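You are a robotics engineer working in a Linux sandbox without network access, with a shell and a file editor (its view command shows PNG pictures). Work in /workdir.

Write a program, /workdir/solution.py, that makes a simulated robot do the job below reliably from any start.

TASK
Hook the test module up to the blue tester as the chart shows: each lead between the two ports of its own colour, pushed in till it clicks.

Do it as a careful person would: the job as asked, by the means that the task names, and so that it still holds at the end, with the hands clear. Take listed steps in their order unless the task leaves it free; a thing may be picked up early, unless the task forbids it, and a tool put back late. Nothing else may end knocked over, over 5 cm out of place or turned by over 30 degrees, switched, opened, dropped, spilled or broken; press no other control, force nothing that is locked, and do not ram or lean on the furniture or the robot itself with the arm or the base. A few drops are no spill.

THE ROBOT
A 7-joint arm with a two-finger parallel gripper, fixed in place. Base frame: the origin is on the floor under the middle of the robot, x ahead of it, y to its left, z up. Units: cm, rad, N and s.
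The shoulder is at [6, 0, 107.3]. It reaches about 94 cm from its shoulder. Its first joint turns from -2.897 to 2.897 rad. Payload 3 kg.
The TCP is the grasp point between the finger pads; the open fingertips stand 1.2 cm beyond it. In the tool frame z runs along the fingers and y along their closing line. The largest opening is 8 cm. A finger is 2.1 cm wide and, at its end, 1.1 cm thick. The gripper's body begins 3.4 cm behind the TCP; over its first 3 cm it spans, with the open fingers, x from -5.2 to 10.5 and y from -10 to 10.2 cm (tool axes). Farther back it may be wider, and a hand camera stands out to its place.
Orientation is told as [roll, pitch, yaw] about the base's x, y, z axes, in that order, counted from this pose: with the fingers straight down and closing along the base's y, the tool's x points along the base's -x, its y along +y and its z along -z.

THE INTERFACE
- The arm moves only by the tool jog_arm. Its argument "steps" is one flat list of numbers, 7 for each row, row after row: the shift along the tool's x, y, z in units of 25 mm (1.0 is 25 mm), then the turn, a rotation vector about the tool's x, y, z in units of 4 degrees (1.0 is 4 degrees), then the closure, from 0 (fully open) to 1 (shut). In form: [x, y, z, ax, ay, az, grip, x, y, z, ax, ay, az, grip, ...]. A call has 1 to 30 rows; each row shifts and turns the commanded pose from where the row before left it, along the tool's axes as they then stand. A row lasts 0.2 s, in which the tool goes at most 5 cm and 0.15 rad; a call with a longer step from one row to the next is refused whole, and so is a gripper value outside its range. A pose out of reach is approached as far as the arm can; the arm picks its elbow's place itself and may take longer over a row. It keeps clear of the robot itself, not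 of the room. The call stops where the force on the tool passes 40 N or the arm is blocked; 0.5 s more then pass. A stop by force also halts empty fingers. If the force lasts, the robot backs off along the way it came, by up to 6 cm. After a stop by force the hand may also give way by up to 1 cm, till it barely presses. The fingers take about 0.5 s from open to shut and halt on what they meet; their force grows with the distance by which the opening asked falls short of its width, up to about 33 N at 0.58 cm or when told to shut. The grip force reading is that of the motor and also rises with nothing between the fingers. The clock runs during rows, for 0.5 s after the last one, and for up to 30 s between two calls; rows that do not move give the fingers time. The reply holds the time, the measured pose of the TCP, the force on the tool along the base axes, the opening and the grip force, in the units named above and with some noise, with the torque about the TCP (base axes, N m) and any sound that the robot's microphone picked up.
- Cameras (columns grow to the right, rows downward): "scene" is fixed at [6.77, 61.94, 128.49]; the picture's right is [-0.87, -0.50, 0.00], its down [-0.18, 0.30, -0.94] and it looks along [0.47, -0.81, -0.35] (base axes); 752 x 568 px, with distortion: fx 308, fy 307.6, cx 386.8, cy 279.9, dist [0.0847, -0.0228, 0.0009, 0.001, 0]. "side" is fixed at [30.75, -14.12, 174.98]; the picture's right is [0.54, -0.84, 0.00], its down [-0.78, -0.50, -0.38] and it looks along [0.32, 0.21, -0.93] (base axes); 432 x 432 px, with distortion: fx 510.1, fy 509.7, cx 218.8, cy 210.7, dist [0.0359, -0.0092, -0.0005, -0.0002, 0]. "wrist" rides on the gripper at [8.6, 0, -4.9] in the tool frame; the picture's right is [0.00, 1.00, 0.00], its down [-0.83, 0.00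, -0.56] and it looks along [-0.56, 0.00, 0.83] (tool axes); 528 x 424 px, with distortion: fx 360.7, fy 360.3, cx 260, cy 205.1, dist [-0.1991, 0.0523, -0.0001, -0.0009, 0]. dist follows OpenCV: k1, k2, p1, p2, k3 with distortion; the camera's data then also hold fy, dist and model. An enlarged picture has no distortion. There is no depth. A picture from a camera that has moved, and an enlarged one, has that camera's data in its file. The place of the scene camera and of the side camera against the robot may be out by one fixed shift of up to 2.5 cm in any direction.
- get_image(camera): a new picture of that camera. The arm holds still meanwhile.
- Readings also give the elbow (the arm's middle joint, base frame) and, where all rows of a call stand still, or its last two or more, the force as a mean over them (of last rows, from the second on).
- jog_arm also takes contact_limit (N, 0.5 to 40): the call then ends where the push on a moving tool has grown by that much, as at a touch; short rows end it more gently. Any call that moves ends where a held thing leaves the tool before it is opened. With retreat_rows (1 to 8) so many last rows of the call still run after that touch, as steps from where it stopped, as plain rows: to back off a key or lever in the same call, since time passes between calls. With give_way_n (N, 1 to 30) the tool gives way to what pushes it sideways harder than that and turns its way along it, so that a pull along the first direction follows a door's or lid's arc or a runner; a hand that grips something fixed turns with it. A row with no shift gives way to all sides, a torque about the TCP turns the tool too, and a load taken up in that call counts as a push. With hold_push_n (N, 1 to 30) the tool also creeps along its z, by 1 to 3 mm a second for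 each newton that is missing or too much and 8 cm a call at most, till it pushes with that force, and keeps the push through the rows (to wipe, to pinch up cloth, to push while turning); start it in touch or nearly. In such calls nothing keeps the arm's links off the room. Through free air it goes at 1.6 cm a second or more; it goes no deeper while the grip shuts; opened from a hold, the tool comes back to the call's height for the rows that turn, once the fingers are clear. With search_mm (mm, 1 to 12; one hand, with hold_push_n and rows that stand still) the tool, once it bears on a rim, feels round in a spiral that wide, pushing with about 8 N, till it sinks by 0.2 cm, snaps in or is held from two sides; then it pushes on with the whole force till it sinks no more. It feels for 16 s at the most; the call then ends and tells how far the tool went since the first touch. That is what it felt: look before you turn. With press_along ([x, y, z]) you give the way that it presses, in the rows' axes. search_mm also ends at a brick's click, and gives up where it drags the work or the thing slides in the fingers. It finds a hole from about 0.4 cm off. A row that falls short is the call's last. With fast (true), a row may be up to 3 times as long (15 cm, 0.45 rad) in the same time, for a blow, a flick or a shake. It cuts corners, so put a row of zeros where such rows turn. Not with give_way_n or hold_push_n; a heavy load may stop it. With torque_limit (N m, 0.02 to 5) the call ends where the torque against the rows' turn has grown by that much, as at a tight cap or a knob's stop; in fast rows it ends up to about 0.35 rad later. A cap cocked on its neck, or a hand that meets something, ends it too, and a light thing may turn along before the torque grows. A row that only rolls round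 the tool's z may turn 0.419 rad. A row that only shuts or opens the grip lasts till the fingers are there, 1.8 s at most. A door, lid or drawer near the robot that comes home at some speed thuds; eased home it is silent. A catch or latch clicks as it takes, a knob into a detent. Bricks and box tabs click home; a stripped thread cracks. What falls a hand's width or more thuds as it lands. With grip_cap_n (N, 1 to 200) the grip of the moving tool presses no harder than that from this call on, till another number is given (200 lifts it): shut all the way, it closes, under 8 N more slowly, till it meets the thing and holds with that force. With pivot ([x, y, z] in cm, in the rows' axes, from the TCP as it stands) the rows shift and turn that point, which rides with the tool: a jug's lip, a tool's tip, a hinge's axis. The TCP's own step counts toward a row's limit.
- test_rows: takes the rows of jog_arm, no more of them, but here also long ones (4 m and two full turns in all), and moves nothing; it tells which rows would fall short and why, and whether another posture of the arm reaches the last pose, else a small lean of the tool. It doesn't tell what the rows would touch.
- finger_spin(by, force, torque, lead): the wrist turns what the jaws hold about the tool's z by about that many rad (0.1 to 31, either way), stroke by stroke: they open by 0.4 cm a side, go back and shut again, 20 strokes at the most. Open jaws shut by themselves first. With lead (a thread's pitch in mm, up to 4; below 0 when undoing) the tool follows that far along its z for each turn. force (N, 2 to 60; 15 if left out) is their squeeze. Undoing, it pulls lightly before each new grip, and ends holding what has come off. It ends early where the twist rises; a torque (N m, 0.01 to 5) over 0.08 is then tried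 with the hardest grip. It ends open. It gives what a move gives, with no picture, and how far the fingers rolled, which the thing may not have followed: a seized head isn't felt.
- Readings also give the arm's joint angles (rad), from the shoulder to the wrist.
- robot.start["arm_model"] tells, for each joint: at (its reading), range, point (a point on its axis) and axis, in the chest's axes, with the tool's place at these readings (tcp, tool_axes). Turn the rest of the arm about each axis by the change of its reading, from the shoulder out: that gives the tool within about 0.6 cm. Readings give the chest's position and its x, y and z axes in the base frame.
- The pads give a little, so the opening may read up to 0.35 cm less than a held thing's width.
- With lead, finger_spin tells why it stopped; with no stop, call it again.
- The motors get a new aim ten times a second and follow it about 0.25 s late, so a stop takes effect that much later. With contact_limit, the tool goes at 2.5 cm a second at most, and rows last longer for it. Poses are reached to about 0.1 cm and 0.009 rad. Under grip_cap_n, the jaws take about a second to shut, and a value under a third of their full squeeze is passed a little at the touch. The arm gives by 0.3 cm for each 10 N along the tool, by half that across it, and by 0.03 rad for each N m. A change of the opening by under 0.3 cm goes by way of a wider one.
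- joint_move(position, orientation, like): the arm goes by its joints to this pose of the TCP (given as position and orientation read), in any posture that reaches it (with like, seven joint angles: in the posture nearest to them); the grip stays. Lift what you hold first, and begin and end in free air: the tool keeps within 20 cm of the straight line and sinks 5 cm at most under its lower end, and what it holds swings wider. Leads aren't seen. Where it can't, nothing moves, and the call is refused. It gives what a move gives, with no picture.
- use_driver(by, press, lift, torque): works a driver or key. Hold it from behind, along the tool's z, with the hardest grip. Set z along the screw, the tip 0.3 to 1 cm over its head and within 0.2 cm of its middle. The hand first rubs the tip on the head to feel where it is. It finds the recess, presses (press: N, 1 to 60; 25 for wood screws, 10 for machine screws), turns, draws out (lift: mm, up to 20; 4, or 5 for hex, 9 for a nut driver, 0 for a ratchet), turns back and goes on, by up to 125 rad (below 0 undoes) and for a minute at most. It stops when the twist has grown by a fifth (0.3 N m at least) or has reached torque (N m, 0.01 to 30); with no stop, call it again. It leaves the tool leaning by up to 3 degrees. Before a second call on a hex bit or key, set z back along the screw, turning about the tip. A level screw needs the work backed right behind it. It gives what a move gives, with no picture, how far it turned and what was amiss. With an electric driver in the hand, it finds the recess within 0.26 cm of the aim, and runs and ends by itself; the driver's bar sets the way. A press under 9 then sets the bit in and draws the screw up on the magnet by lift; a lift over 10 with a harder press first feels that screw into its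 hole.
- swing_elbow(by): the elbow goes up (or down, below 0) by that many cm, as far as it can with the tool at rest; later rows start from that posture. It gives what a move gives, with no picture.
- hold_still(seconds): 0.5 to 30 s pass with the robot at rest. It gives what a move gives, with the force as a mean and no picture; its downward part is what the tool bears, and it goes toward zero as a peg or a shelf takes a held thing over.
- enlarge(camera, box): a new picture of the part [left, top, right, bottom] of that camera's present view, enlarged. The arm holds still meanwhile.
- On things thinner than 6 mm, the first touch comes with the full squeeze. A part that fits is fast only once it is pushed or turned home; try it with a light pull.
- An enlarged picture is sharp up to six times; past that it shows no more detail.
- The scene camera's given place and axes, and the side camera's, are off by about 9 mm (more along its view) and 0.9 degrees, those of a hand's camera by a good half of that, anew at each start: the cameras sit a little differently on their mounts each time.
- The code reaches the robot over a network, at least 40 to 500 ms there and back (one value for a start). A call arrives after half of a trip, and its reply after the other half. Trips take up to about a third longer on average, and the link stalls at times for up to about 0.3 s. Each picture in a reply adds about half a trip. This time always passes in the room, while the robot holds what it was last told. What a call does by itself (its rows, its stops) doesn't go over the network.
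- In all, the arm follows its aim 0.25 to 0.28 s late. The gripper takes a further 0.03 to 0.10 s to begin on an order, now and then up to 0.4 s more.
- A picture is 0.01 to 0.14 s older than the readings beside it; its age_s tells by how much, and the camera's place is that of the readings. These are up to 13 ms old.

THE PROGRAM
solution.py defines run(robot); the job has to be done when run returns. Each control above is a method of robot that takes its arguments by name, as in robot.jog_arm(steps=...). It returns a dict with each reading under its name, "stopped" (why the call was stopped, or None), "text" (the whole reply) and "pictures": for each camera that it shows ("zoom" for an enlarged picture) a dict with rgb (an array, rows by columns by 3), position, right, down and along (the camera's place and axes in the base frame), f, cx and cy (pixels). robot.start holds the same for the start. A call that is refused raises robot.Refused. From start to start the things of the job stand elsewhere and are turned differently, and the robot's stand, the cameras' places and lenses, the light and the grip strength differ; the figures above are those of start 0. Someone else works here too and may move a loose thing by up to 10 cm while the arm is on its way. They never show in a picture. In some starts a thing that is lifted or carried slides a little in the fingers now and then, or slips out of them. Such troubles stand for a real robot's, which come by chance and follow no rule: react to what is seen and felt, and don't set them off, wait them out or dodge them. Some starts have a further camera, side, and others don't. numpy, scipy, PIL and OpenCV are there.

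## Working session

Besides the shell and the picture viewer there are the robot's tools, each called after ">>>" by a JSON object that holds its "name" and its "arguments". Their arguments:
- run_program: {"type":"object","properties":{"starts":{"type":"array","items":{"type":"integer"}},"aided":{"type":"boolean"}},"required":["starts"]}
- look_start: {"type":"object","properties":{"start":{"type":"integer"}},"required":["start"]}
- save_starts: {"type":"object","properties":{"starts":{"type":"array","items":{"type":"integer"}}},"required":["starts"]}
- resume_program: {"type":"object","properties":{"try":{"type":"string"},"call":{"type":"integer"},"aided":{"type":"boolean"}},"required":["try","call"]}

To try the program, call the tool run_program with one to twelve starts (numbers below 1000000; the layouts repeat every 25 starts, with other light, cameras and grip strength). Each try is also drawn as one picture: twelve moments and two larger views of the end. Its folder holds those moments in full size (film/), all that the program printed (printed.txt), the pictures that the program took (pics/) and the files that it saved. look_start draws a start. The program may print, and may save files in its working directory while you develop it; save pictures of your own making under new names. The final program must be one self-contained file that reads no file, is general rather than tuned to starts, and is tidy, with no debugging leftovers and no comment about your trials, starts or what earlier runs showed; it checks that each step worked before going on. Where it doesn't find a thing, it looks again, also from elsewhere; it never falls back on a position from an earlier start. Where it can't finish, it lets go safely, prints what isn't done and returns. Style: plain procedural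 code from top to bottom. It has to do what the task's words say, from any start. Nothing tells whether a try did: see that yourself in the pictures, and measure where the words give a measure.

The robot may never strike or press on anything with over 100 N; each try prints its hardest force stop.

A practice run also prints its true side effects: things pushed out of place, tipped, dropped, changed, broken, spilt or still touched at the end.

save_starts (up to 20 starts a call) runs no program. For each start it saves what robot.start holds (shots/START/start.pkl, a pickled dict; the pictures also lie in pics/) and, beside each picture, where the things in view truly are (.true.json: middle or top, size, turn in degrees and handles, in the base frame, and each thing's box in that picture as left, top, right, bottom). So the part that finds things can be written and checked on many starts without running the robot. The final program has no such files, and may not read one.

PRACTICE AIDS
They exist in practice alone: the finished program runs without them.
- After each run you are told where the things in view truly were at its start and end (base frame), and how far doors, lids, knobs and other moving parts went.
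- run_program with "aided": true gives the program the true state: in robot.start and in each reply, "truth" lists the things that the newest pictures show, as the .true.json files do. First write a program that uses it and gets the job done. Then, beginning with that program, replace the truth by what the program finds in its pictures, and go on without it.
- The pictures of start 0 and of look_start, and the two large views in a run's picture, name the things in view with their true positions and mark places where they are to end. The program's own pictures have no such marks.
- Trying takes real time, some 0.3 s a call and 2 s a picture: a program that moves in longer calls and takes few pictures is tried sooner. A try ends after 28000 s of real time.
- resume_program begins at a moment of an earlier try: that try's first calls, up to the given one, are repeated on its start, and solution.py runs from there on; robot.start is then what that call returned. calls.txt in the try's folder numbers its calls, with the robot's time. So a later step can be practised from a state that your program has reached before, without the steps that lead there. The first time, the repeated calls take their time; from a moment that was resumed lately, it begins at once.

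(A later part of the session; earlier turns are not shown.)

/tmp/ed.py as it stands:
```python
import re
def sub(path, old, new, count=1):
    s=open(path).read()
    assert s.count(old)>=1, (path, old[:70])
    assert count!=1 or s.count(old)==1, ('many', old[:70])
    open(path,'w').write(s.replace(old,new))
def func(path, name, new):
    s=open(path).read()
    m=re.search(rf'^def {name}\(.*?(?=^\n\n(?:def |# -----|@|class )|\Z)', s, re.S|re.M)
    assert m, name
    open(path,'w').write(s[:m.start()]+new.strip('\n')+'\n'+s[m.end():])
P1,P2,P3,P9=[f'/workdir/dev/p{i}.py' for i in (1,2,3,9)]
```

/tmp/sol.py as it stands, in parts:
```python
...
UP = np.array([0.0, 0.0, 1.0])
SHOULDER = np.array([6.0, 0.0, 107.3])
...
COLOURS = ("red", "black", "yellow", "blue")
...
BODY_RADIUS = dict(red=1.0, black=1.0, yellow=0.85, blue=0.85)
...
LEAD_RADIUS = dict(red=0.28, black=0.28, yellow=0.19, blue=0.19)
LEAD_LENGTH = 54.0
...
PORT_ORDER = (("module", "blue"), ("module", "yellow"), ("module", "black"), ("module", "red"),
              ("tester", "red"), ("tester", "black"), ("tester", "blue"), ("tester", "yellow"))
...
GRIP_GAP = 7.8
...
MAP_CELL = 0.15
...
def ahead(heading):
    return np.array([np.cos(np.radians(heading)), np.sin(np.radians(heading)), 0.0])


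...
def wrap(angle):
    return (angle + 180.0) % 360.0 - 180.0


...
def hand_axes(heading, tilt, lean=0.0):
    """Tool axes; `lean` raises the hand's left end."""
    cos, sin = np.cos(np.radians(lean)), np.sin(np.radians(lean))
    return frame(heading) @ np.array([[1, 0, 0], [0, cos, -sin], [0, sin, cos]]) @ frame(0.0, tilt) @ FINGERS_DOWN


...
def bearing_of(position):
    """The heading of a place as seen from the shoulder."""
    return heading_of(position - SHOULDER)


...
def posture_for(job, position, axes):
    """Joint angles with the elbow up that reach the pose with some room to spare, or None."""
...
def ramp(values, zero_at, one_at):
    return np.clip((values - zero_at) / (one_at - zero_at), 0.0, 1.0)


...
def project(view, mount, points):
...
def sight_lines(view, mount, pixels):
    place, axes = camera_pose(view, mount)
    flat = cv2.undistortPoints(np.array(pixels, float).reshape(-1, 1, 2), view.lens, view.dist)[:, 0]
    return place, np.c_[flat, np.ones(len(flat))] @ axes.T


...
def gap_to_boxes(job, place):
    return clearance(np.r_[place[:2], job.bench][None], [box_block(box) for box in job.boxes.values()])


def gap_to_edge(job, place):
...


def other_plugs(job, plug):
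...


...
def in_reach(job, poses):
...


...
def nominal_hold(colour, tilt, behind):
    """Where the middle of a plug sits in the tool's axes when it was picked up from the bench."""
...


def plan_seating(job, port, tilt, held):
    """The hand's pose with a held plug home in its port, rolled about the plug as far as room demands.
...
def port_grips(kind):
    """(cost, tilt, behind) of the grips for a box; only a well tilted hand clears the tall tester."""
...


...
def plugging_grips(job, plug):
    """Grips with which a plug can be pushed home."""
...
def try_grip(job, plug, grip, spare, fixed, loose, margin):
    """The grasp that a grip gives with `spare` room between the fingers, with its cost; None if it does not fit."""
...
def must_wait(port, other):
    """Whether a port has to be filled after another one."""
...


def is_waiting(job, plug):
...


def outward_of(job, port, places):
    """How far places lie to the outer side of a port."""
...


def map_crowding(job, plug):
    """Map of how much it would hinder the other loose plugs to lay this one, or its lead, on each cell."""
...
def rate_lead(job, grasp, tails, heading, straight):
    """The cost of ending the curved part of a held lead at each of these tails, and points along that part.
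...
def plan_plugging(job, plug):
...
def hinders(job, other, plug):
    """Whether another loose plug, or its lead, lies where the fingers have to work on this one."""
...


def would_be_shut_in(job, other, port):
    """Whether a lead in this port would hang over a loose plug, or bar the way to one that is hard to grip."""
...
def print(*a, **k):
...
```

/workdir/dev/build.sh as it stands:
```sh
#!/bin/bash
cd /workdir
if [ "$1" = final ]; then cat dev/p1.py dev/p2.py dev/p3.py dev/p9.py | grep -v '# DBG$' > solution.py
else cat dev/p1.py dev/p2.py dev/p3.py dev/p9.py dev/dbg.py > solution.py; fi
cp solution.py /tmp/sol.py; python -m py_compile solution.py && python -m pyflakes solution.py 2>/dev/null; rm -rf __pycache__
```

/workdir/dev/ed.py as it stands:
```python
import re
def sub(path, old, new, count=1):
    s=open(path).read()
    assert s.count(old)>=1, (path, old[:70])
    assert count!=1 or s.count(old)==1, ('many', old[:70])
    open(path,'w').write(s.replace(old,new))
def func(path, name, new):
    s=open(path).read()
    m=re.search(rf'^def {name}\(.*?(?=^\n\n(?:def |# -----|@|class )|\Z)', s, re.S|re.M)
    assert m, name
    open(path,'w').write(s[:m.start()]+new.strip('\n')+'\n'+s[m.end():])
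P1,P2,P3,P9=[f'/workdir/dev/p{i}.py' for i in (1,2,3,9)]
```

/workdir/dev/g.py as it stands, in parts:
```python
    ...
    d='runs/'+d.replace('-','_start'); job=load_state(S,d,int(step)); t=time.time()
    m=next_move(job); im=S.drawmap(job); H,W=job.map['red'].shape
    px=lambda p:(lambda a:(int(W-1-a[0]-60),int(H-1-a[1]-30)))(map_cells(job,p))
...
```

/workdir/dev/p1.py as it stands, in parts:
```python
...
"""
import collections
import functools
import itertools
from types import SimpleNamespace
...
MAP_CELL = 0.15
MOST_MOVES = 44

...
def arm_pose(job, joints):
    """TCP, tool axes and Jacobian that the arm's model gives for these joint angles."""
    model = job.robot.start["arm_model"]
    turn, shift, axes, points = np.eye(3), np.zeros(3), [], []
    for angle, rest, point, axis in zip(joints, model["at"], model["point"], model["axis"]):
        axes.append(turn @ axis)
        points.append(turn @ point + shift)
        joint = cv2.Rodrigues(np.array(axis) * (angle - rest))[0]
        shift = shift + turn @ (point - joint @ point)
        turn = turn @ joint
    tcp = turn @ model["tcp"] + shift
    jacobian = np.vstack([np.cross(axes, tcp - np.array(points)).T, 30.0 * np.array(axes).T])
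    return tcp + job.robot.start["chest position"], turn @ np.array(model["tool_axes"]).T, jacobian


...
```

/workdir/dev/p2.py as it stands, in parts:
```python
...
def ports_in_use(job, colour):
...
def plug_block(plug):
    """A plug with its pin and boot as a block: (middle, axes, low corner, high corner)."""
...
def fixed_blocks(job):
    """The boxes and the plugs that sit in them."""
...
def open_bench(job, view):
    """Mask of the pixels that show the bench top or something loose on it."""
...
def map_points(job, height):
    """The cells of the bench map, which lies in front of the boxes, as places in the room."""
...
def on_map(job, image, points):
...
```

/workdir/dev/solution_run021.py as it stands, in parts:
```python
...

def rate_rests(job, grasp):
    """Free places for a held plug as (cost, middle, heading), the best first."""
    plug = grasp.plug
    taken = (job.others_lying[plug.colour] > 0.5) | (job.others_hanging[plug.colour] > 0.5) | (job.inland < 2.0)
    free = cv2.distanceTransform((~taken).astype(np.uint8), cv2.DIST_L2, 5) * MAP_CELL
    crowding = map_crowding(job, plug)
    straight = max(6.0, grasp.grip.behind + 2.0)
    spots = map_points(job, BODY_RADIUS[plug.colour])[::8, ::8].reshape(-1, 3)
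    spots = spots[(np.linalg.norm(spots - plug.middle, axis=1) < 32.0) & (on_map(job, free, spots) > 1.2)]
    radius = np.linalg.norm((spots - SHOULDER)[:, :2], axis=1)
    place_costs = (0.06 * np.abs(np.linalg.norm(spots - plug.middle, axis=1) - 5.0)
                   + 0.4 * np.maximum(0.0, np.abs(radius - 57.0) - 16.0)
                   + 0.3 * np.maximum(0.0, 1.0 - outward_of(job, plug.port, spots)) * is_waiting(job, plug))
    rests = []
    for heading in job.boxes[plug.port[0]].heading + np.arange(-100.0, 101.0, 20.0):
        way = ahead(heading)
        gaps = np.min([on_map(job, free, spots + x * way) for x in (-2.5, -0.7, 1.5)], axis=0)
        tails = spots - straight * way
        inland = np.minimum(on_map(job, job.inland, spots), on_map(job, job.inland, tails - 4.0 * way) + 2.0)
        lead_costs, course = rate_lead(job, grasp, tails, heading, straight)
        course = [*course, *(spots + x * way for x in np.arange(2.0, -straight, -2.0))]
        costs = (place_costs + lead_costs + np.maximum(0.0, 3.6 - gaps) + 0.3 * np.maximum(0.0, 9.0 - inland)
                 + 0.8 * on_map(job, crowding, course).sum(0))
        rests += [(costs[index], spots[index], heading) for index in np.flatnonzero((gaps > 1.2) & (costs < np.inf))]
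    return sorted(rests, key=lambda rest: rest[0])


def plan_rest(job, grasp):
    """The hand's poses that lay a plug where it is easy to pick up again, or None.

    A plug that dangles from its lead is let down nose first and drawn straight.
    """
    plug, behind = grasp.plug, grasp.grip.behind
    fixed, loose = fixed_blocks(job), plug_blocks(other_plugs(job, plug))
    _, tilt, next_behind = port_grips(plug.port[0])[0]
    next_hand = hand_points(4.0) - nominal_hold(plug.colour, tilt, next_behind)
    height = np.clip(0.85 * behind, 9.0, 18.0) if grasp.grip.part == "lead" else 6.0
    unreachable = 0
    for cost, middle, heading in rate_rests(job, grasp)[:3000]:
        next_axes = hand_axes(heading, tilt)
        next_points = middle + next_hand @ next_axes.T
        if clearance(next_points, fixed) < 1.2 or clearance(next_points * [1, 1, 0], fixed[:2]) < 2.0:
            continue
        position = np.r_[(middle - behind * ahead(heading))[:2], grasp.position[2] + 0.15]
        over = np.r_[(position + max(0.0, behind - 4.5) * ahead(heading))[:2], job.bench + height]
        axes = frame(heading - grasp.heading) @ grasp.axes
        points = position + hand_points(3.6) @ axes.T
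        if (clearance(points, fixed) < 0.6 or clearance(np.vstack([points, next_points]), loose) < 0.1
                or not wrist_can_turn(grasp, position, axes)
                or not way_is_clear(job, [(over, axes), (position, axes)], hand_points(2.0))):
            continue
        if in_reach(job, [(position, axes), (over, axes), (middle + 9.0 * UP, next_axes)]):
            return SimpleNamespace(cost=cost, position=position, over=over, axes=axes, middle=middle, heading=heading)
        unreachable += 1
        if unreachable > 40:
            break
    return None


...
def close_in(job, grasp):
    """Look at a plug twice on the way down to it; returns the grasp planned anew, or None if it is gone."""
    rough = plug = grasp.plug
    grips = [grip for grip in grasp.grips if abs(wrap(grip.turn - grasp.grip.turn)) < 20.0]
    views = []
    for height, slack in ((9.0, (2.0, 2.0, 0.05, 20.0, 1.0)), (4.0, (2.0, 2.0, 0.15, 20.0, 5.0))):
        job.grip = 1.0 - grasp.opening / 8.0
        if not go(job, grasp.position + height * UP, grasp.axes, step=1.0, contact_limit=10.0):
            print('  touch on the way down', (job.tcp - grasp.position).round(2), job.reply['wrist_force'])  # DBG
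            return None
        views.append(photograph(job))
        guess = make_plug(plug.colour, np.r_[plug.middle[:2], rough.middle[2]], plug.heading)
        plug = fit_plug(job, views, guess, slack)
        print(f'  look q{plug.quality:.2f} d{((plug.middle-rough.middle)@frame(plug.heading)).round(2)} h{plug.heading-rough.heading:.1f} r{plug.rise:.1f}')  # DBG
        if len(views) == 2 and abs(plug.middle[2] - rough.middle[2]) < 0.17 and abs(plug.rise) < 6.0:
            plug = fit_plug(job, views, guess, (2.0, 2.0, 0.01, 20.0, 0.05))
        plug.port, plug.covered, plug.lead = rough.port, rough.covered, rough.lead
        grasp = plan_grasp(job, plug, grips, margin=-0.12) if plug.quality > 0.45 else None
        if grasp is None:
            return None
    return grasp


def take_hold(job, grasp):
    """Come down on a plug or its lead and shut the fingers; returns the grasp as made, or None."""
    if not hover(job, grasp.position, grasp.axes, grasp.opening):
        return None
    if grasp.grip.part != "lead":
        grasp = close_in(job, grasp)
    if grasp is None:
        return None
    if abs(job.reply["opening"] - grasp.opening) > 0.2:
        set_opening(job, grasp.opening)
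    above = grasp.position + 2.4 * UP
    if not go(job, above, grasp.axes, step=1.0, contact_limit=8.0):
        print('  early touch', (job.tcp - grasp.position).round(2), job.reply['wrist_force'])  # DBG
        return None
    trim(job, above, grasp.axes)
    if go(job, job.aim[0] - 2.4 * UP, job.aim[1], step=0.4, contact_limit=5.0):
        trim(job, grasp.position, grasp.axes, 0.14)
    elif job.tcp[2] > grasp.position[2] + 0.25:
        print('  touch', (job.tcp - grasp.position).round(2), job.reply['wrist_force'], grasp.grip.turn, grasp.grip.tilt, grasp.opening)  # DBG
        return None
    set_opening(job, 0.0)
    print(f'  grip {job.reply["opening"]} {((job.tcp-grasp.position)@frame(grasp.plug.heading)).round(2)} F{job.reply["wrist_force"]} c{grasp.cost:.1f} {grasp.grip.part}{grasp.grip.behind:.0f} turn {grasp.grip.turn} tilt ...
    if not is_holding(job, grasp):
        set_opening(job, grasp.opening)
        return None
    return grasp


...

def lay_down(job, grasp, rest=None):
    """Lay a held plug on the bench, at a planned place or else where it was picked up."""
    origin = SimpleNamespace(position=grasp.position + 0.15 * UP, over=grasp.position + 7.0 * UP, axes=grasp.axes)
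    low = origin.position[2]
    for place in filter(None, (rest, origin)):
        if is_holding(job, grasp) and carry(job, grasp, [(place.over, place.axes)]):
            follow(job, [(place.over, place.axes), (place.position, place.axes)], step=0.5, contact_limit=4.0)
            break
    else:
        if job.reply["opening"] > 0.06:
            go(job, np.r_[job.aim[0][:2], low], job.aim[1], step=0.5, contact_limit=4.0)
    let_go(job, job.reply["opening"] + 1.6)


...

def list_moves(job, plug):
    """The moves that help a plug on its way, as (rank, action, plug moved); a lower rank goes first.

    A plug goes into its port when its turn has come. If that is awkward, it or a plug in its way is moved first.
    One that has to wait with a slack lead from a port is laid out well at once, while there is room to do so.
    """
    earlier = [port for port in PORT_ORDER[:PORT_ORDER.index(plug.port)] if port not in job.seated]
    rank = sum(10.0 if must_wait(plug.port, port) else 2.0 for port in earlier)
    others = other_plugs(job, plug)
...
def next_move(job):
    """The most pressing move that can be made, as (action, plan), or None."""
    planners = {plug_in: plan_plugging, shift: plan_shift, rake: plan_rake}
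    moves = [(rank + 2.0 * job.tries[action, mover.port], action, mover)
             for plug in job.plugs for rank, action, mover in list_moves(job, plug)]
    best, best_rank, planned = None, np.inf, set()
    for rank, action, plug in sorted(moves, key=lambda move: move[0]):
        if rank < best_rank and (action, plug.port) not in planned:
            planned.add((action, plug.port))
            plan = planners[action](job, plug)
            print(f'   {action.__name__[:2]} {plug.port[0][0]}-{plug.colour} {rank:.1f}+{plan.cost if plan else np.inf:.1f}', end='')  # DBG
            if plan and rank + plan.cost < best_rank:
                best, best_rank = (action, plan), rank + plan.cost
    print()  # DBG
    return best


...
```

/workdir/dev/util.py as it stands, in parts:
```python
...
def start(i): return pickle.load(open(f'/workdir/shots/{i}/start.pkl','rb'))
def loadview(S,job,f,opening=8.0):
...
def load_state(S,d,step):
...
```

```bash
cd /workdir; python dev/strip.py 516:8-27
```

```text
(no output)
```

View /tmp/m.png

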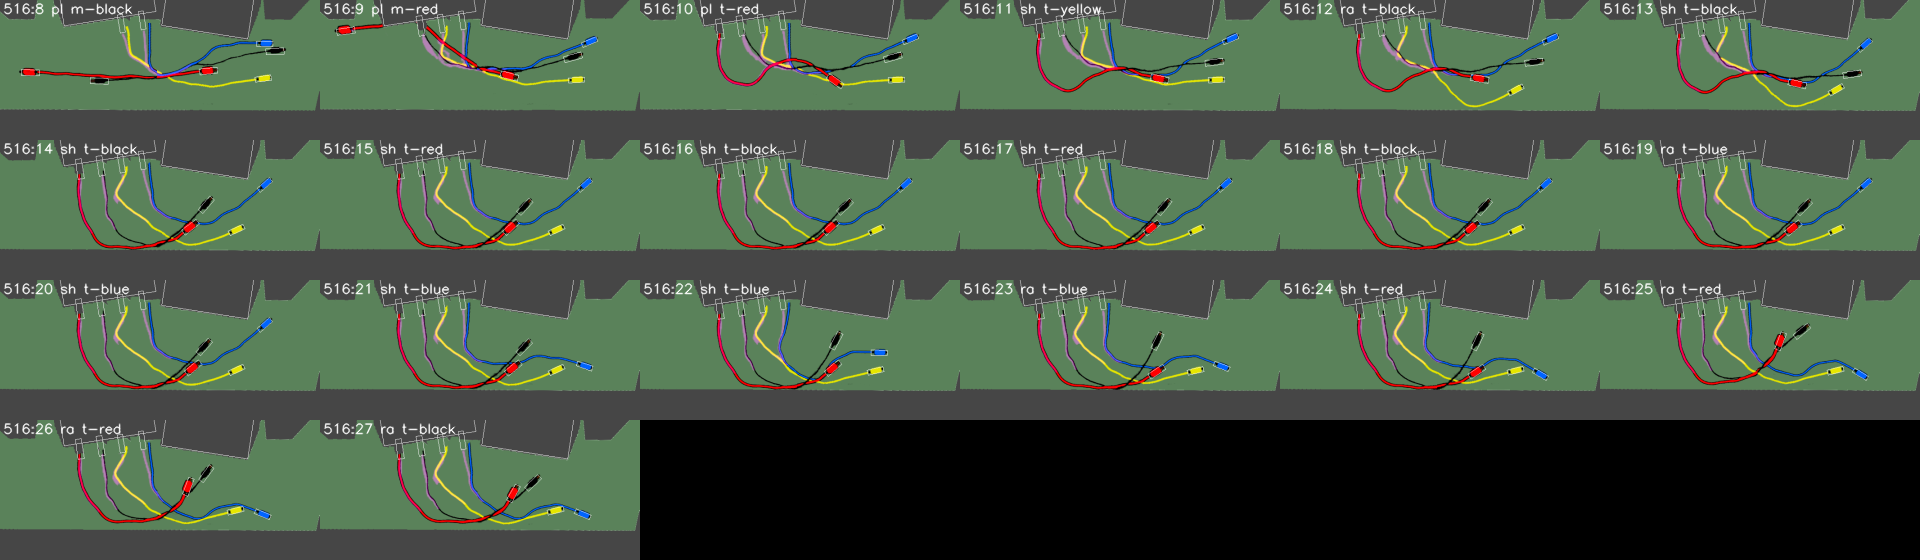

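```bash
cd /workdir; cat > /tmp/e2.py <<'EOF'
import sys; sys.path.insert(0,'/tmp')
from ed import *
# 1. edge
sub(P3,'''        inland = np.minimum(on_map(job, job.inland, spots), on_map(job, job.inland, tails - 4.0 * way) + 2.0)
''','''        inland = np.minimum(on_map(job, job.inland, spots), on_map(job, job.inland, spots + 4.0 * way) + 2.0)
        edge_costs = (1.5 * np.maximum(0.0, safe - inland)
                      + 0.3 * np.maximum(0.0, 9.0 - np.minimum(inland, on_map(job, job.inland, tails - 4.0 * way) + 2.0)))
''')
sub(P3,'''        costs = (place_costs + lead_costs + np.maximum(0.0, 3.6 - gaps) + 0.3 * np.maximum(0.0, 9.0 - inland)
                 + 0.8 * on_map(job, crowding, course).sum(0))
''','''        costs = (place_costs + edge_costs + lead_costs + np.maximum(0.0, 3.6 - gaps)
                 + 0.8 * on_map(job, crowding, course).sum(0))
''')
sub(P3,'''    straight = max(6.0, grasp.grip.behind + 2.0)
    spots = map_points(job, BODY_RADIUS[plug.colour])[::8, ::8].reshape(-1, 3)
    spots = spots[(np.linalg.norm(spots - plug.middle, axis=1) < 32.0) & (on_map(job, free, spots) > 1.2)]
''','''    straight = max(6.0, grasp.grip.behind + 2.0)
    safe = 9.0 if grasp.grip.part == "lead" else 7.0
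    spots = map_points(job, BODY_RADIUS[plug.colour])[::8, ::8].reshape(-1, 3)
    moved = np.linalg.norm(spots - plug.middle, axis=1)
    spots = spots[(moved >= 3.0 * plug.ready) & (moved < 32.0) & (on_map(job, free, spots) > 1.2)]
''')
sub(P3,"plug.port, plug.covered, plug.lead = rough.port, rough.covered, rough.lead","plug.port, plug.covered, plug.lead, plug.ready = rough.port, rough.covered, rough.lead, rough.ready")
# 4. draw limit, touch
sub(P3,'''        over = np.r_[(position + max(0.0, behind - 4.5) * ahead(heading))[:2], job.bench + height]
''','''        for draw in np.linspace(max(0.0, behind - 4.5), 0.0, 6):
            over = np.r_[(position + draw * ahead(heading))[:2], job.bench + height]
            if all(np.linalg.norm(over - port) < LEAD_LENGTH - behind - 1.0 for port in ports_in_use(job, plug.colour)):
                break
''')
sub(P3,'''    elif job.tcp[2] > grasp.position[2] + 0.25:''','''    elif job.tcp[2] > grasp.position[2] + (0.4 if grasp.grip.part == "body" else 0.25):''')
# 3. planner
func(P3,'list_moves','''
def cost_without(job, plug, other):
    """What plugging one in would still cost, up to a limit, with another loose plug and its lead out of the way."""
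    cleared = copy.copy(job)
    cleared.plugs = [kept for kept in job.plugs if kept is not other]
    cleared.others_lying = {plug.colour: np.max([job.map[colour] for colour in COLOURS
                                                 if colour not in (plug.colour, other.colour)], axis=0)}
    bare = copy.copy(plug)
    bare.covered = False
    grasp = plan_plugging(cleared, bare)
    return min(grasp.cost if grasp else np.inf, 5.0)


def may_go_before(job, plug, other):
    """Whether a plug can be put in ahead of its turn without making it harder for the one whose turn it is."""
    if other.port == PORT_ORDER[0] or not other.ready or outward_of(job, plug.port, other.middle) < 5.0:
        return False
    later = copy.copy(job)
    later.seated = job.seated | {plug.port}
    _, tilt, behind = port_grips(other.port[0])[0]
    held = nominal_hold(other.colour, tilt, behind)
    return plan_seating(later, other.port, tilt, held).cost < plan_seating(job, other.port, tilt, held).cost + 0.3


def list_moves(job, plug):
    """The moves that help a plug on its way, as (rank, action, plug moved); a lower rank goes first.

    A plug goes into its port when its turn has come. If that is awkward, it or a plug in its way is moved first.
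    One that has to wait with a slack lead from a port is laid out well at once, while there is room to do so.
    """
    earlier = [port for port in PORT_ORDER[:PORT_ORDER.index(plug.port)] if port not in job.seated]
    rank = sum(10.0 if must_wait(plug.port, port) else 2.0 for port in earlier)
    others = other_plugs(job, plug)
    shut_in = [other for other in others if would_be_shut_in(job, other, plug.port)]
    moves, movers = [], [(rank + 1.5, other) for other in shut_in]
    if plug.ready:
        rank += 9.0 * bool(shut_in)
        passed = sum(must_wait(plug.port, other.port) and may_go_before(job, plug, other) for other in others)
        moves.append((rank - 6.0 * passed, plug_in, plug))
    for anchor in ports_in_use(job, plug.colour) * is_waiting(job, plug):
        span = np.linalg.norm(plug.middle - anchor)
        if span < 39.0 and not plug.ready:
            rank = -3.0
        elif span < 29.0:
            moves.append((-1.5, shift, plug))
    movers.append((rank + 2.0 * plug.ready, plug))
    movers += [(rank + 1.5 + (cost_without(job, plug, other) if plug.ready and rank < 10.0 else 0.0), other)
               for other in others if hinders(job, other, plug)]
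    movers += [(level + 3.0, second) for level, mover in movers if mover is not plug
               for second in other_plugs(job, mover) if second is not plug and hinders(job, second, mover)]
    for level, mover in movers:
        in_the_open = mover.ready or gap_to_boxes(job, mover.middle) > GRIP_GAP + 2.0
        moves += [(level, shift, mover), (level + 0.5 + 3.5 * in_the_open, rake, mover)]
    if gap_to_edge(job, plug.middle) < 4.0:
        moves.append((-4.0, shift, plug))
    return moves
''')
sub(P3,'''    moves = [(rank + 2.0 * job.tries[action, mover.port], action, mover)
''','''    moves = [(rank + job.tries[action, mover.port] * (1.5 + 0.5 * job.tries[action, mover.port]), action, mover)
''')
sub(P1,"import collections\n","import collections\nimport copy\n")
sub(P1,"MOST_MOVES = 44","MOST_MOVES = 56")
EOF
python /tmp/e2.py; dev/build.sh; time python /tmp/g.py $(for i in 11 12 13 14 15 16 19 20 21 22 24 25; do echo 021-516:$i; done)
```

```text
   pl t-red 2.0+2.4   sh t-red 2.0+2.8   sh t-black 2.7+2.3   sh t-yellow 2.9+0.6   ra t-black 3.2+1.2
021_start516 11 shift ('tester', 'yellow') 2.1s body 0 0 4.0 3.5
   sh t-black 1.6+2.2   pl t-red 2.0+1.5   sh t-red 2.0+1.8   ra t-black 2.1+1.4   sh t-blue 2.9+4.2   ra t-blue 3.4+5.0
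021_start516 12 plug_in ('tester', 'red') 2.0s body 1 0 30.0 3.8
   sh t-black 1.5+1.0   pl t-red 2.0+2.0   sh t-red 2.0+2.2
021_start516 13 shift ('tester', 'black') 1.2s body 0 0 4.0 3.8
   pl t-red 2.0+4.9   sh t-red 2.0+4.1   sh t-black 5.0+2.2   ra t-red 6.0+inf
021_start516 14 shift ('tester', 'red') 0.6s body 0 15 4.0 4.4
   sh t-red 0.0+4.1   sh t-yellow 3.5+4.5   ra t-red 4.0+inf
021_start516 15 shift ('tester', 'red') 0.5s body 0 0 4.0 3.8
   sh t-red 2.0+4.3   sh t-yellow 3.5+5.4   ra t-red 4.0+inf   ra t-yellow 5.5+6.0
021_start516 16 shift ('tester', 'red') 0.5s body 0 15 4.0 4.4
   pl t-red 2.0+5.4   ra t-red 6.0+inf   sh t-blue 6.5+3.0   sh t-red 7.0+4.7   ra t-blue 7.0+1.0
021_start516 19 plug_in ('tester', 'red') 1.1s body 1 -16 30.0 4.5
   pl t-red 2.0+5.4   ra t-red 6.0+inf   sh t-blue 6.5+3.0   sh t-red 7.0+4.8
021_start516 20 plug_in ('tester', 'red') 0.9s body 1 -16 30.0 4.5
   pl t-red 2.0+5.4   ra t-red 6.0+inf   sh t-red 7.0+4.8
021_start516 21 plug_in ('tester', 'red') 0.6s body 1 -16 30.0 4.5
   sh t-yellow 3.5+5.5   ra t-red 4.0+inf   sh t-red 5.0+3.2   ra t-yellow 5.5+7.7   sh t-blue 6.5+5.8   ra t-blue 7.5+1.1   ra t-black 7.5+2.2
021_start516 22 shift ('tester', 'red') 1.2s body 0 15 4.0 4.4
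   sh t-yellow 3.5+5.8   ra t-red 4.0+inf   sh t-red 5.0+3.9   ra t-yellow 5.5+7.4   ra t-black 7.5+1.9
021_start516 24 shift ('tester', 'red') 0.7s body -1 0 17.0 2.9
   ra t-red 4.0+4.7   ra t-black 7.5+1.6
021_start516 25 rake ('tester', 'red') 0.2s 
real	0m16.268s
user	0m16.097s
sys	0m0.364s
```

View /tmp/m.png

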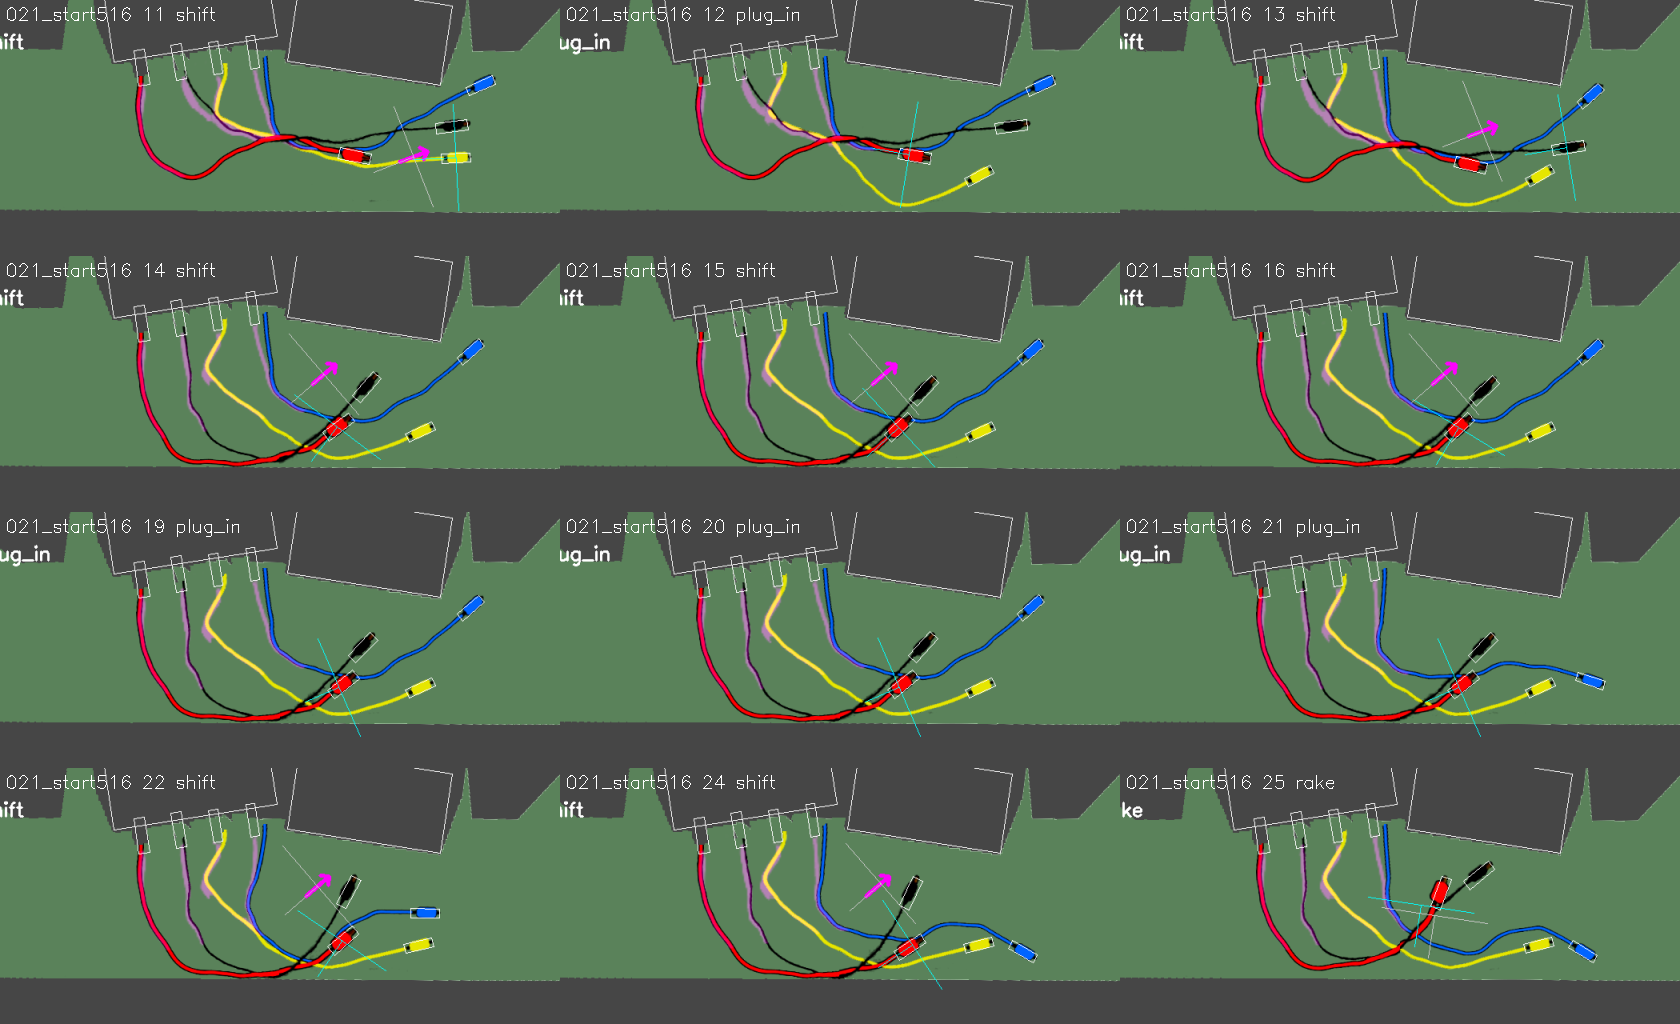

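```bash
cd /workdir; cat > /tmp/nr.py <<'EOF'
import sys,time; sys.path.insert(0,'dev'); sys.path.insert(0,'/tmp')
from util import *; import sol as S; from sol import *
for a in sys.argv[1:]:
    d,step=a.split(':'); job=load_state(S,'runs/'+d.replace('-','_start'),int(step))
    for p in job.plugs:
        if p.ready: continue
        r=np.linalg.norm((p.middle-SHOULDER)[:2]); print(a,p.port,'r',round(r,1),'rel',round(wrap(p.heading-bearing_of(p.middle))),'gapbox',round(gap_to_boxes(job,p.middle),1))
        for g in plugging_grips(job,p):
            q=try_grip(job,p,g,0.9,fixed_blocks(job),[],0.1)
            print('   ',g.turn,g.tilt,q and [ (lambda j: None if j is None else j.round(2).tolist())(posture_for(job,q.position+h*UP,q.axes)) for h in (0,9)])
print(job.robot.start['arm_model']['range'])
EOF
python /tmp/nr.py 021-516:15 021-516:25 021-516:14
```

```text
021-516:15 ('tester', 'red') r 43.4 rel -36 gapbox 19.1
    0 30.0 [[0.93, 0.87, -0.98, 2.7, -0.52, -0.48, 1.58], None]
    -8 30.0 [[0.99, 0.9, -1.07, 2.64, -0.79, -0.39, 1.98], None]
    8 30.0 [None, None]
    -16 30.0 [[0.96, 0.79, -1.0, 2.64, -0.7, -0.22, 1.98], None]
    16 30.0 [None, [0.55, 0.26, -0.52, 2.85, 0.44, -0.4, 0.17]]
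021-516:15 ('tester', 'blue') r 66.0 rel -18 gapbox 6.2
    0 30.0 None
    -8 30.0 None
    8 30.0 None
    -16 30.0 None
    16 30.0 None
021-516:25 ('tester', 'red') r 51.5 rel -15 gapbox 11.0
    0 30.0 [None, [0.42, 0.35, -0.4, 2.63, 0.27, -0.3, 0.16]]
    -8 30.0 [[0.54, 0.7, -0.54, 2.52, -0.04, -0.43, 0.73], None]
    8 30.0 [None, [0.15, 0.32, -0.18, 2.64, 0.15, -0.33, 0.05]]
    -16 30.0 [[0.86, 0.91, -0.98, 2.42, -0.84, -0.42, 1.76], None]
    16 30.0 [None, [-0.12, 0.32, 0.02, 2.64, -0.01, -0.34, -0.01]]
021-516:14 ('tester', 'blue') r 66.0 rel -18 gapbox 6.2
    0 30.0 None
    -8 30.0 None
    8 30.0 None
    -16 30.0 None
    16 30.0 None
[[-2.86234, 2.86234], [-1.72788, 1.72788], [-2.86234, 2.86234], [0.10472, 3.03687], [-2.86234, 2.86234], [-0.57596, 3.12414], [-3.64774, 2.07694]]
```

```bash
cd /workdir; cat > /tmp/nr2.py <<'EOF'
import sys,time; sys.path.insert(0,'dev'); sys.path.insert(0,'/tmp')
from util import *; import sol as S; from sol import *
job=load_state(S,'runs/021_start516',25)
for tilt in (30,20,10):
  print('tilt',tilt)
  for r in range(34,62,2):
    s=''
    for rel in range(-100,101,10):
        p=np.r_[SHOULDER[:2]+r*ahead(0)[:2],job.bench+1.8]
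        s+='#' if in_reach(job,[(p+h*UP,hand_axes(rel,tilt)) for h in (0,9)]) else '.'
    print(r,s)
EOF
python /tmp/nr2.py
```

```text
tilt 30
34 ..............#######
36 ...#..........#######
38 ..............#######
40 ##............#######
42 ####..........#######
44 ######........#######
46 #######......########
48 #######......########
50 #######.#...#########
52 #######.#...#########
54 #####################
56 #####################
58 #####################
60 #####################
tilt 20
34 ..###.#.......#######
36 ...#..##.....########
38 .....###.....########
40 ####.#####.##########
42 #####################
44 #####################
46 #####################
48 #####################
50 #####################
52 #####################
54 #####################
56 #####################
58 #####################
60 #####################
tilt 10
34 ##########.##########
36 ##########.##########
38 ..###################
40 #####################
42 #####################
44 #####################
46 #####################
48 #####################
50 #####################
52 #####################
54 #####################
56 #####################
58 #####################
60 #####################
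```

```bash
cd /workdir; cat > /tmp/e3.py <<'EOF'
import sys; sys.path.insert(0,'/tmp')
from ed import *
func(P3,'rate_rests','''
def rate_rests(job, grasp):
    """Free places for a held plug as (cost, middle, heading), the best first.

    A plug has to lie well away from the edge of the bench, or its lead pulls it over. One for the tester
    should not point away from the robot close by it, where the wrist cannot tilt far enough to pick it up.
    """
    plug = grasp.plug
    taken = (job.others_lying[plug.colour] > 0.5) | (job.others_hanging[plug.colour] > 0.5) | (job.inland < 2.0)
    free = cv2.distanceTransform((~taken).astype(np.uint8), cv2.DIST_L2, 5) * MAP_CELL
    crowding = map_crowding(job, plug)
    straight = max(6.0, grasp.grip.behind + 2.0)
    safe = 9.0 if grasp.grip.part == "lead" else 7.0
    spots = map_points(job, BODY_RADIUS[plug.colour])[::8, ::8].reshape(-1, 3)
    moved = np.linalg.norm(spots - plug.middle, axis=1)
    spots = spots[(moved >= 3.0 * plug.ready) & (moved < 32.0) & (on_map(job, free, spots) > 1.2)]
    outward = (spots - SHOULDER) * [1.0, 1.0, 0.0]
    radius = np.linalg.norm(outward, axis=1)
    place_costs = (0.06 * np.abs(np.linalg.norm(spots - plug.middle, axis=1) - 5.0)
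                   + 0.4 * np.maximum(0.0, np.abs(radius - 57.0) - 16.0)
                   + 0.3 * np.maximum(0.0, 1.0 - outward_of(job, plug.port, spots)) * is_waiting(job, plug))
    rests = []
    for heading in job.boxes[plug.port[0]].heading + np.arange(-100.0, 101.0, 20.0):
        way = ahead(heading)
        gaps = np.min([on_map(job, free, spots + x * way) for x in (-2.5, -0.7, 1.5)], axis=0)
        tails = spots - straight * way
        inland = np.minimum(on_map(job, job.inland, spots), on_map(job, job.inland, spots + 4.0 * way) + 2.0)
        tail_inland = on_map(job, job.inland, tails - 4.0 * way) + 2.0
        lead_costs, course = rate_lead(job, grasp, tails, heading, straight)
        course = [*course, *(spots + x * way for x in np.arange(2.0, -straight, -2.0))]
        costs = (place_costs + lead_costs + np.maximum(0.0, 3.6 - gaps) + 0.8 * on_map(job, crowding, course).sum(0)
                 + 1.5 * np.maximum(0.0, safe - inland) + 0.3 * np.maximum(0.0, 9.0 - np.minimum(inland, tail_inland))
                 + 3.0 * (plug.port[0] == "tester") * ramp(radius, 57.0, 53.0) * ramp(outward @ way / radius, 0.5, 0.8))
        rests += [(costs[index], spots[index], heading) for index in np.flatnonzero((gaps > 1.2) & (costs < np.inf))]
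    return sorted(rests, key=lambda rest: rest[0])
''')
sub(P3,"[(position, axes), (over, axes), (middle + 9.0 * UP, next_axes)]","[(position, axes), (over, axes), (middle + UP, next_axes), (middle + 9.0 * UP, next_axes)]")
func(P3,'next_move','''
def weariness(job, action, port):
    """How much a move falls in rank for having been tried; a push or two without a click do not count."""
    tries = max(0.0, job.tries[action, port] - min(job.vain_pushes[port], 2) * (action is plug_in))
    return tries * (1.5 + 0.5 * tries)


def next_move(job):
    """The most pressing move that can be made, as (action, plan), or None."""
    planners = {plug_in: plan_plugging, shift: plan_shift, rake: plan_rake}
    moves = [(rank + weariness(job, action, mover.port), action, mover)
             for plug in job.plugs for rank, action, mover in list_moves(job, plug)]
    best, best_rank, planned = None, np.inf, set()
    for rank, action, plug in sorted(moves, key=lambda move: move[0]):
        if rank < best_rank and (action, plug.port) not in planned:
            planned.add((action, plug.port))
            plan = planners[action](job, plug)
            print(f'   {action.__name__[:2]} {plug.port[0][0]}-{plug.colour} {rank:.1f}+{plan.cost if plan else np.inf:.1f}', end='')  # DBG
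            if plan and rank + plan.cost < best_rank:
                best, best_rank = (action, plan), rank + plan.cost
    print()  # DBG
    return best
''')
EOF
python /tmp/e3.py; dev/build.sh; time python /tmp/g.py $(for i in 7 8 9 10 11 12 13 14 15 16 17 18; do echo 021-512:$i; done); grep '^[0-9]' runs/021_start512/log.txt | cut -d' ' -f1-4 | tr '\n' ';'
```

```text
   pl t-red 0.0+2.8   sh t-red 2.0+3.7   sh t-black 2.6+1.0
021_start512 7 plug_in ('tester', 'red') 0.9s body 1 0 30.0 3.8
   pl t-red 0.0+5.4   sh t-red 2.0+6.6   pl t-black 4.0+0.3
021_start512 8 plug_in ('tester', 'black') 0.6s body 1 0 30.0 3.8
   pl t-red 0.0+6.3   sh t-red 2.0+7.3   pl t-black 4.0+0.6
021_start512 9 plug_in ('tester', 'black') 0.5s body 1 0 30.0 3.8
   pl t-red 0.0+7.3   sh t-red 2.0+8.3   pl t-black 4.0+0.6
021_start512 10 plug_in ('tester', 'black') 0.6s body 1 0 30.0 3.8
   pl t-red 0.0+7.6   sh t-red 2.0+8.5   pl t-black 4.0+0.9
021_start512 11 plug_in ('tester', 'black') 0.6s body 1 0 30.0 3.8
   pl t-red 0.0+10.7   sh t-red 2.0+11.6   pl t-black 4.0+1.2
021_start512 12 plug_in ('tester', 'black') 0.8s body 1 0 30.0 3.8
   pl t-red 0.0+7.7   sh t-red 2.0+8.4   pl t-black 4.0+0.0
021_start512 13 plug_in ('tester', 'black') 0.8s body 1 0 30.0 3.8
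   pl t-red 0.0+8.5   sh t-red 2.0+9.2   pl t-black 4.0+1.0
021_start512 14 plug_in ('tester', 'black') 0.9s body 1 0 30.0 3.8
   pl t-red 2.0+9.4   sh t-red 2.0+9.0   pl t-black 4.0+0.3
021_start512 15 plug_in ('tester', 'black') 0.9s body 1 0 30.0 3.8
   pl t-red 2.0+8.5   sh t-red 2.0+8.2   pl t-black 4.0+0.0
021_start512 16 plug_in ('tester', 'black') 0.8s body 1 0 30.0 3.8
   pl t-red 2.0+9.5   sh t-red 2.0+9.1   pl t-black 4.0+0.4
021_start512 17 plug_in ('tester', 'black') 1.0s body 1 0 30.0 3.8
   pl t-red 2.0+10.5   sh t-red 2.0+10.1   pl t-black 4.0+0.0
021_start512 18 plug_in ('tester', 'black') 0.9s body 1 0 30.0 3.8
0 shift module black;1 plug_in module blue;2 plug_in module yellow;3 shift module yellow;4 plug_in module yellow;5 plug_in module black;6 plug_in module red;7 shift tester black;8 shift tester yellow;9 rake tester blue;10 shift tester black;11 rake tester yellow;12 shift tester black;13 rake tester black;14 plug_in tester red;15 shift tester black;16 rake tester black;17 rake tester yellow;18 shift tester yellow;19 shift tester black;20 plug_in tester black;21 shift tester yellow;22 shift tester blue;23 shift tester blue;24 shift tester blue;25 shift tester red;26 plug_in tester red;27 plug_in tester blue;28 plug_in tester yellow;
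real	0m12.464s
user	0m12.131s
sys	0m0.536s
```

View /tmp/m.png

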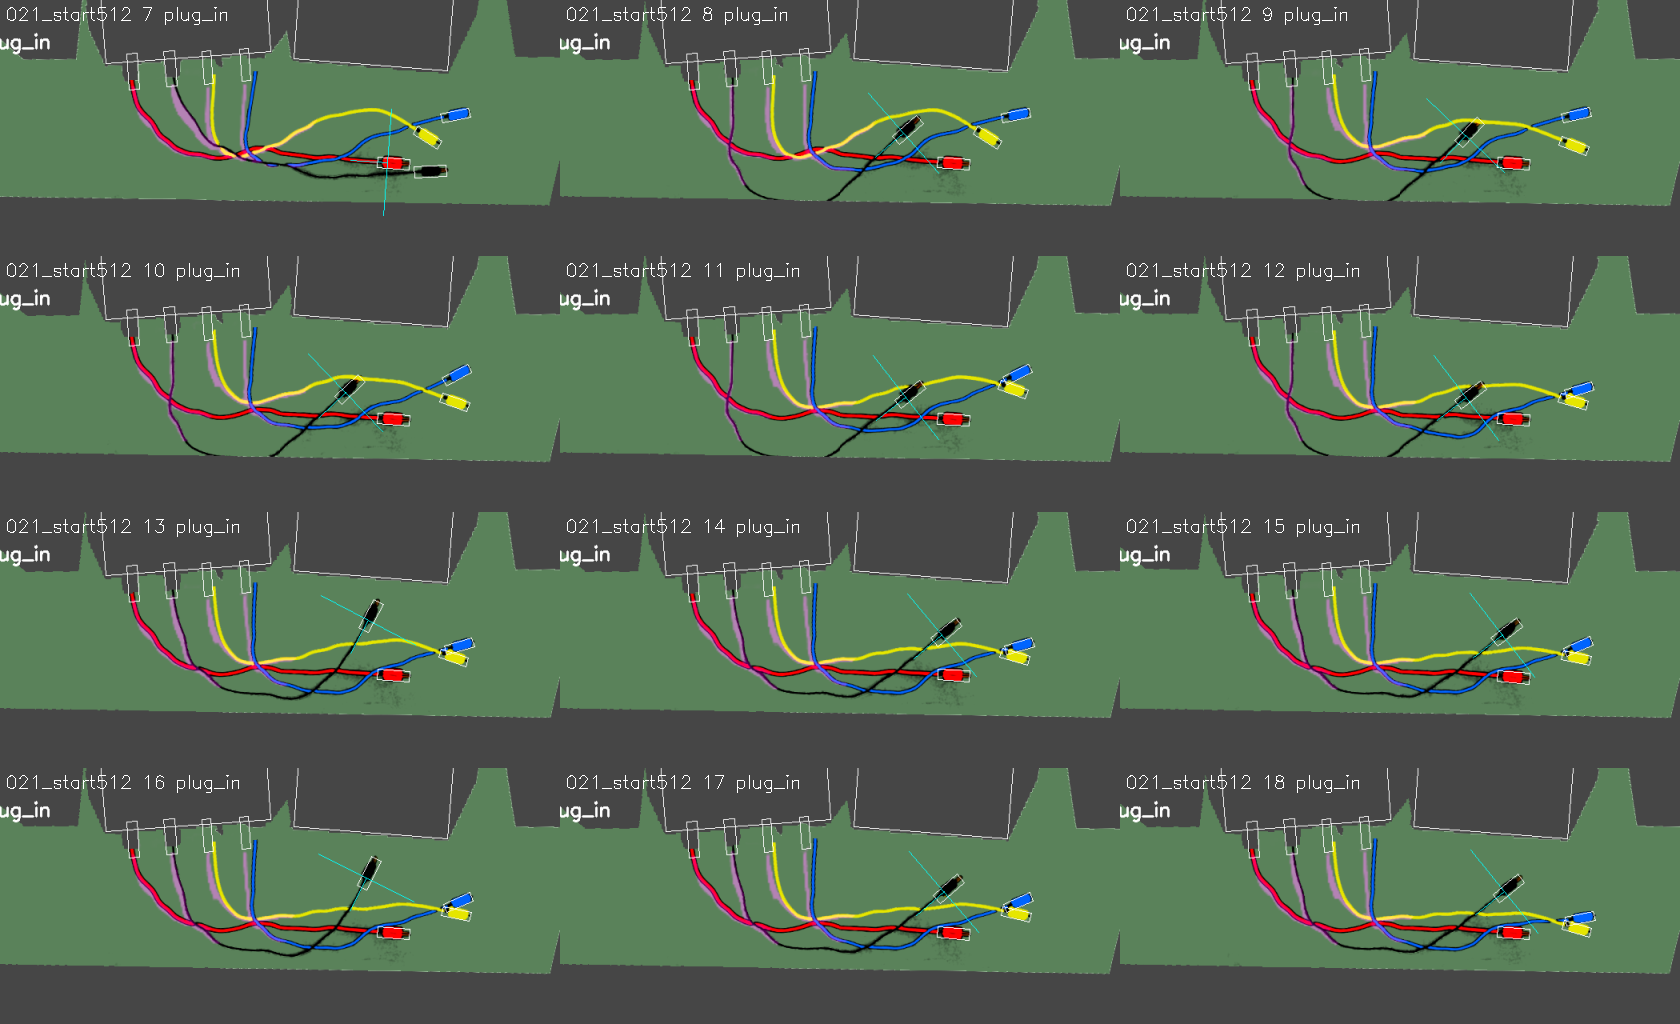

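```bash
cd /workdir; cat > /tmp/e4.py <<'EOF'
import sys; sys.path.insert(0,'/tmp')
from ed import *
sub(P3,'''def lay_down(job, grasp, rest=None):''','''def shows_passenger(job, view, grasp):
    """Whether another lead has come up with the held plug: it then runs towards the fingers and
    looks far too thick to be lying on the bench."""
    plug = grasp.plug
    height, width = view.bench.shape
    window = np.zeros((height, width), np.uint8)
    window[int(0.4 * height):int(0.66 * height), int(0.25 * width):int(0.75 * width)] = 1
    corners = 1.1 * np.array(list(itertools.product(*zip(*plug_block(plug)[2:]))))
    pixels = project(view, job.mount, view.tcp + (grasp.held + corners @ grasp.plug_axes.T) @ view.tool.T)
    cv2.fillConvexPoly(window, cv2.convexHull(pixels.astype(np.int32)), 0)
    window &= open_bench(job, view)
    for colour in {other.colour for other in job.plugs} - {plug.colour}:
        radius = cv2.distanceTransform(window * (view.maps[colour] > 0.5), cv2.DIST_L2, 5)
        rows = np.arange(height)
        place, lines = sight_lines(view, job.mount, np.c_[radius.argmax(1), rows])
        depth = (place[2] - job.bench) / np.maximum(-lines[:, 2], 0.1)
        thick = (radius.max(1) > 4.5) & (radius.max(1) * depth / view.lens[0, 0] > 2.0 * LEAD_RADIUS[colour])
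        for other in other_plugs(job, plug):
            thick &= np.linalg.norm(np.cross(other.middle - place, lines), axis=1) > 2.4 * np.linalg.norm(lines, axis=1)
        if thick.sum(): print(f'  passenger? {colour} {thick.sum()} t{job.reply["time"]}')  # DBG
        if thick.sum() > 0.1 * height:
            return True
    return False


def lay_down(job, grasp, rest=None):''')
EOF
python /tmp/e4.py; dev/build.sh; cat > /tmp/ps.py <<'EOF'
import sys,time,glob; sys.path.insert(0,'dev'); sys.path.insert(0,'/tmp')
from util import *; import sol as S; from sol import *
job=load_state(S,'runs/021_start516',8)
job.plugs=[p for p in job.plugs]
for f in sorted(glob.glob('dev/keep/pinch516/*png')):
    v=loadview(S,job,f,1.9)
    tilt=np.degrees(np.arcsin(-v.tool[2,0]))
    plug=[p for p in job.plugs if p.port==('module','black')][0]
    g=SimpleNamespace(plug=plug,held=nominal_hold('black',20,.6),plug_axes=hand_axes(0,20).T)
    print(f[-14:],round(v.tcp[2]-job.bench,1),round(tilt),shows_passenger(job,v,g))
    for t,b in ((10,.6),(20,.6),(30,.8)) * (f.endswith('300_wrist.png')):
        g=SimpleNamespace(plug=plug,held=nominal_hold('black',t,b),plug_axes=hand_axes(0,t).T)
        corners = 1.1 * np.array(list(itertools.product(*zip(*plug_block(plug)[2:]))))
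        px=project(v, job.mount, v.tcp + (g.held + corners @ g.plug_axes.T) @ v.tool.T); print(t,px.min(0).round(),px.max(0).round())
EOF
python /tmp/ps.py; ls runs/022_start516 runs/022_start516/pics | head -40
```

```text
/300_wrist.png 2.0 20 False
10 [241. 251.] [336. 405.]
20 [241. 254.] [338. 383.]
30 [241. 264.] [337. 363.]
  passenger? red 4 t0.0
/303_wrist.png 4.8 20 False
  passenger? red 92 t0.0
/306_wrist.png 8.7 20 True
  passenger? red 85 t0.0
/309_wrist.png 8.9 0 True
  passenger? red 72 t0.0
/313_wrist.png 13.8 0 True
/316_wrist.png 17.7 55 False
/319_wrist.png 17.9 80 False
runs/022_start516:
calls.txt
film
film.png
pics
printed.txt
solution.py

runs/022_start516/pics:
300_wrist.json
300_wrist.png
303_wrist.json
303_wrist.png
306_wrist.json
306_wrist.png
309_wrist.json
309_wrist.png
313_wrist.json
313_wrist.png
316_wrist.json
316_wrist.png
319_wrist.json
319_wrist.png
```

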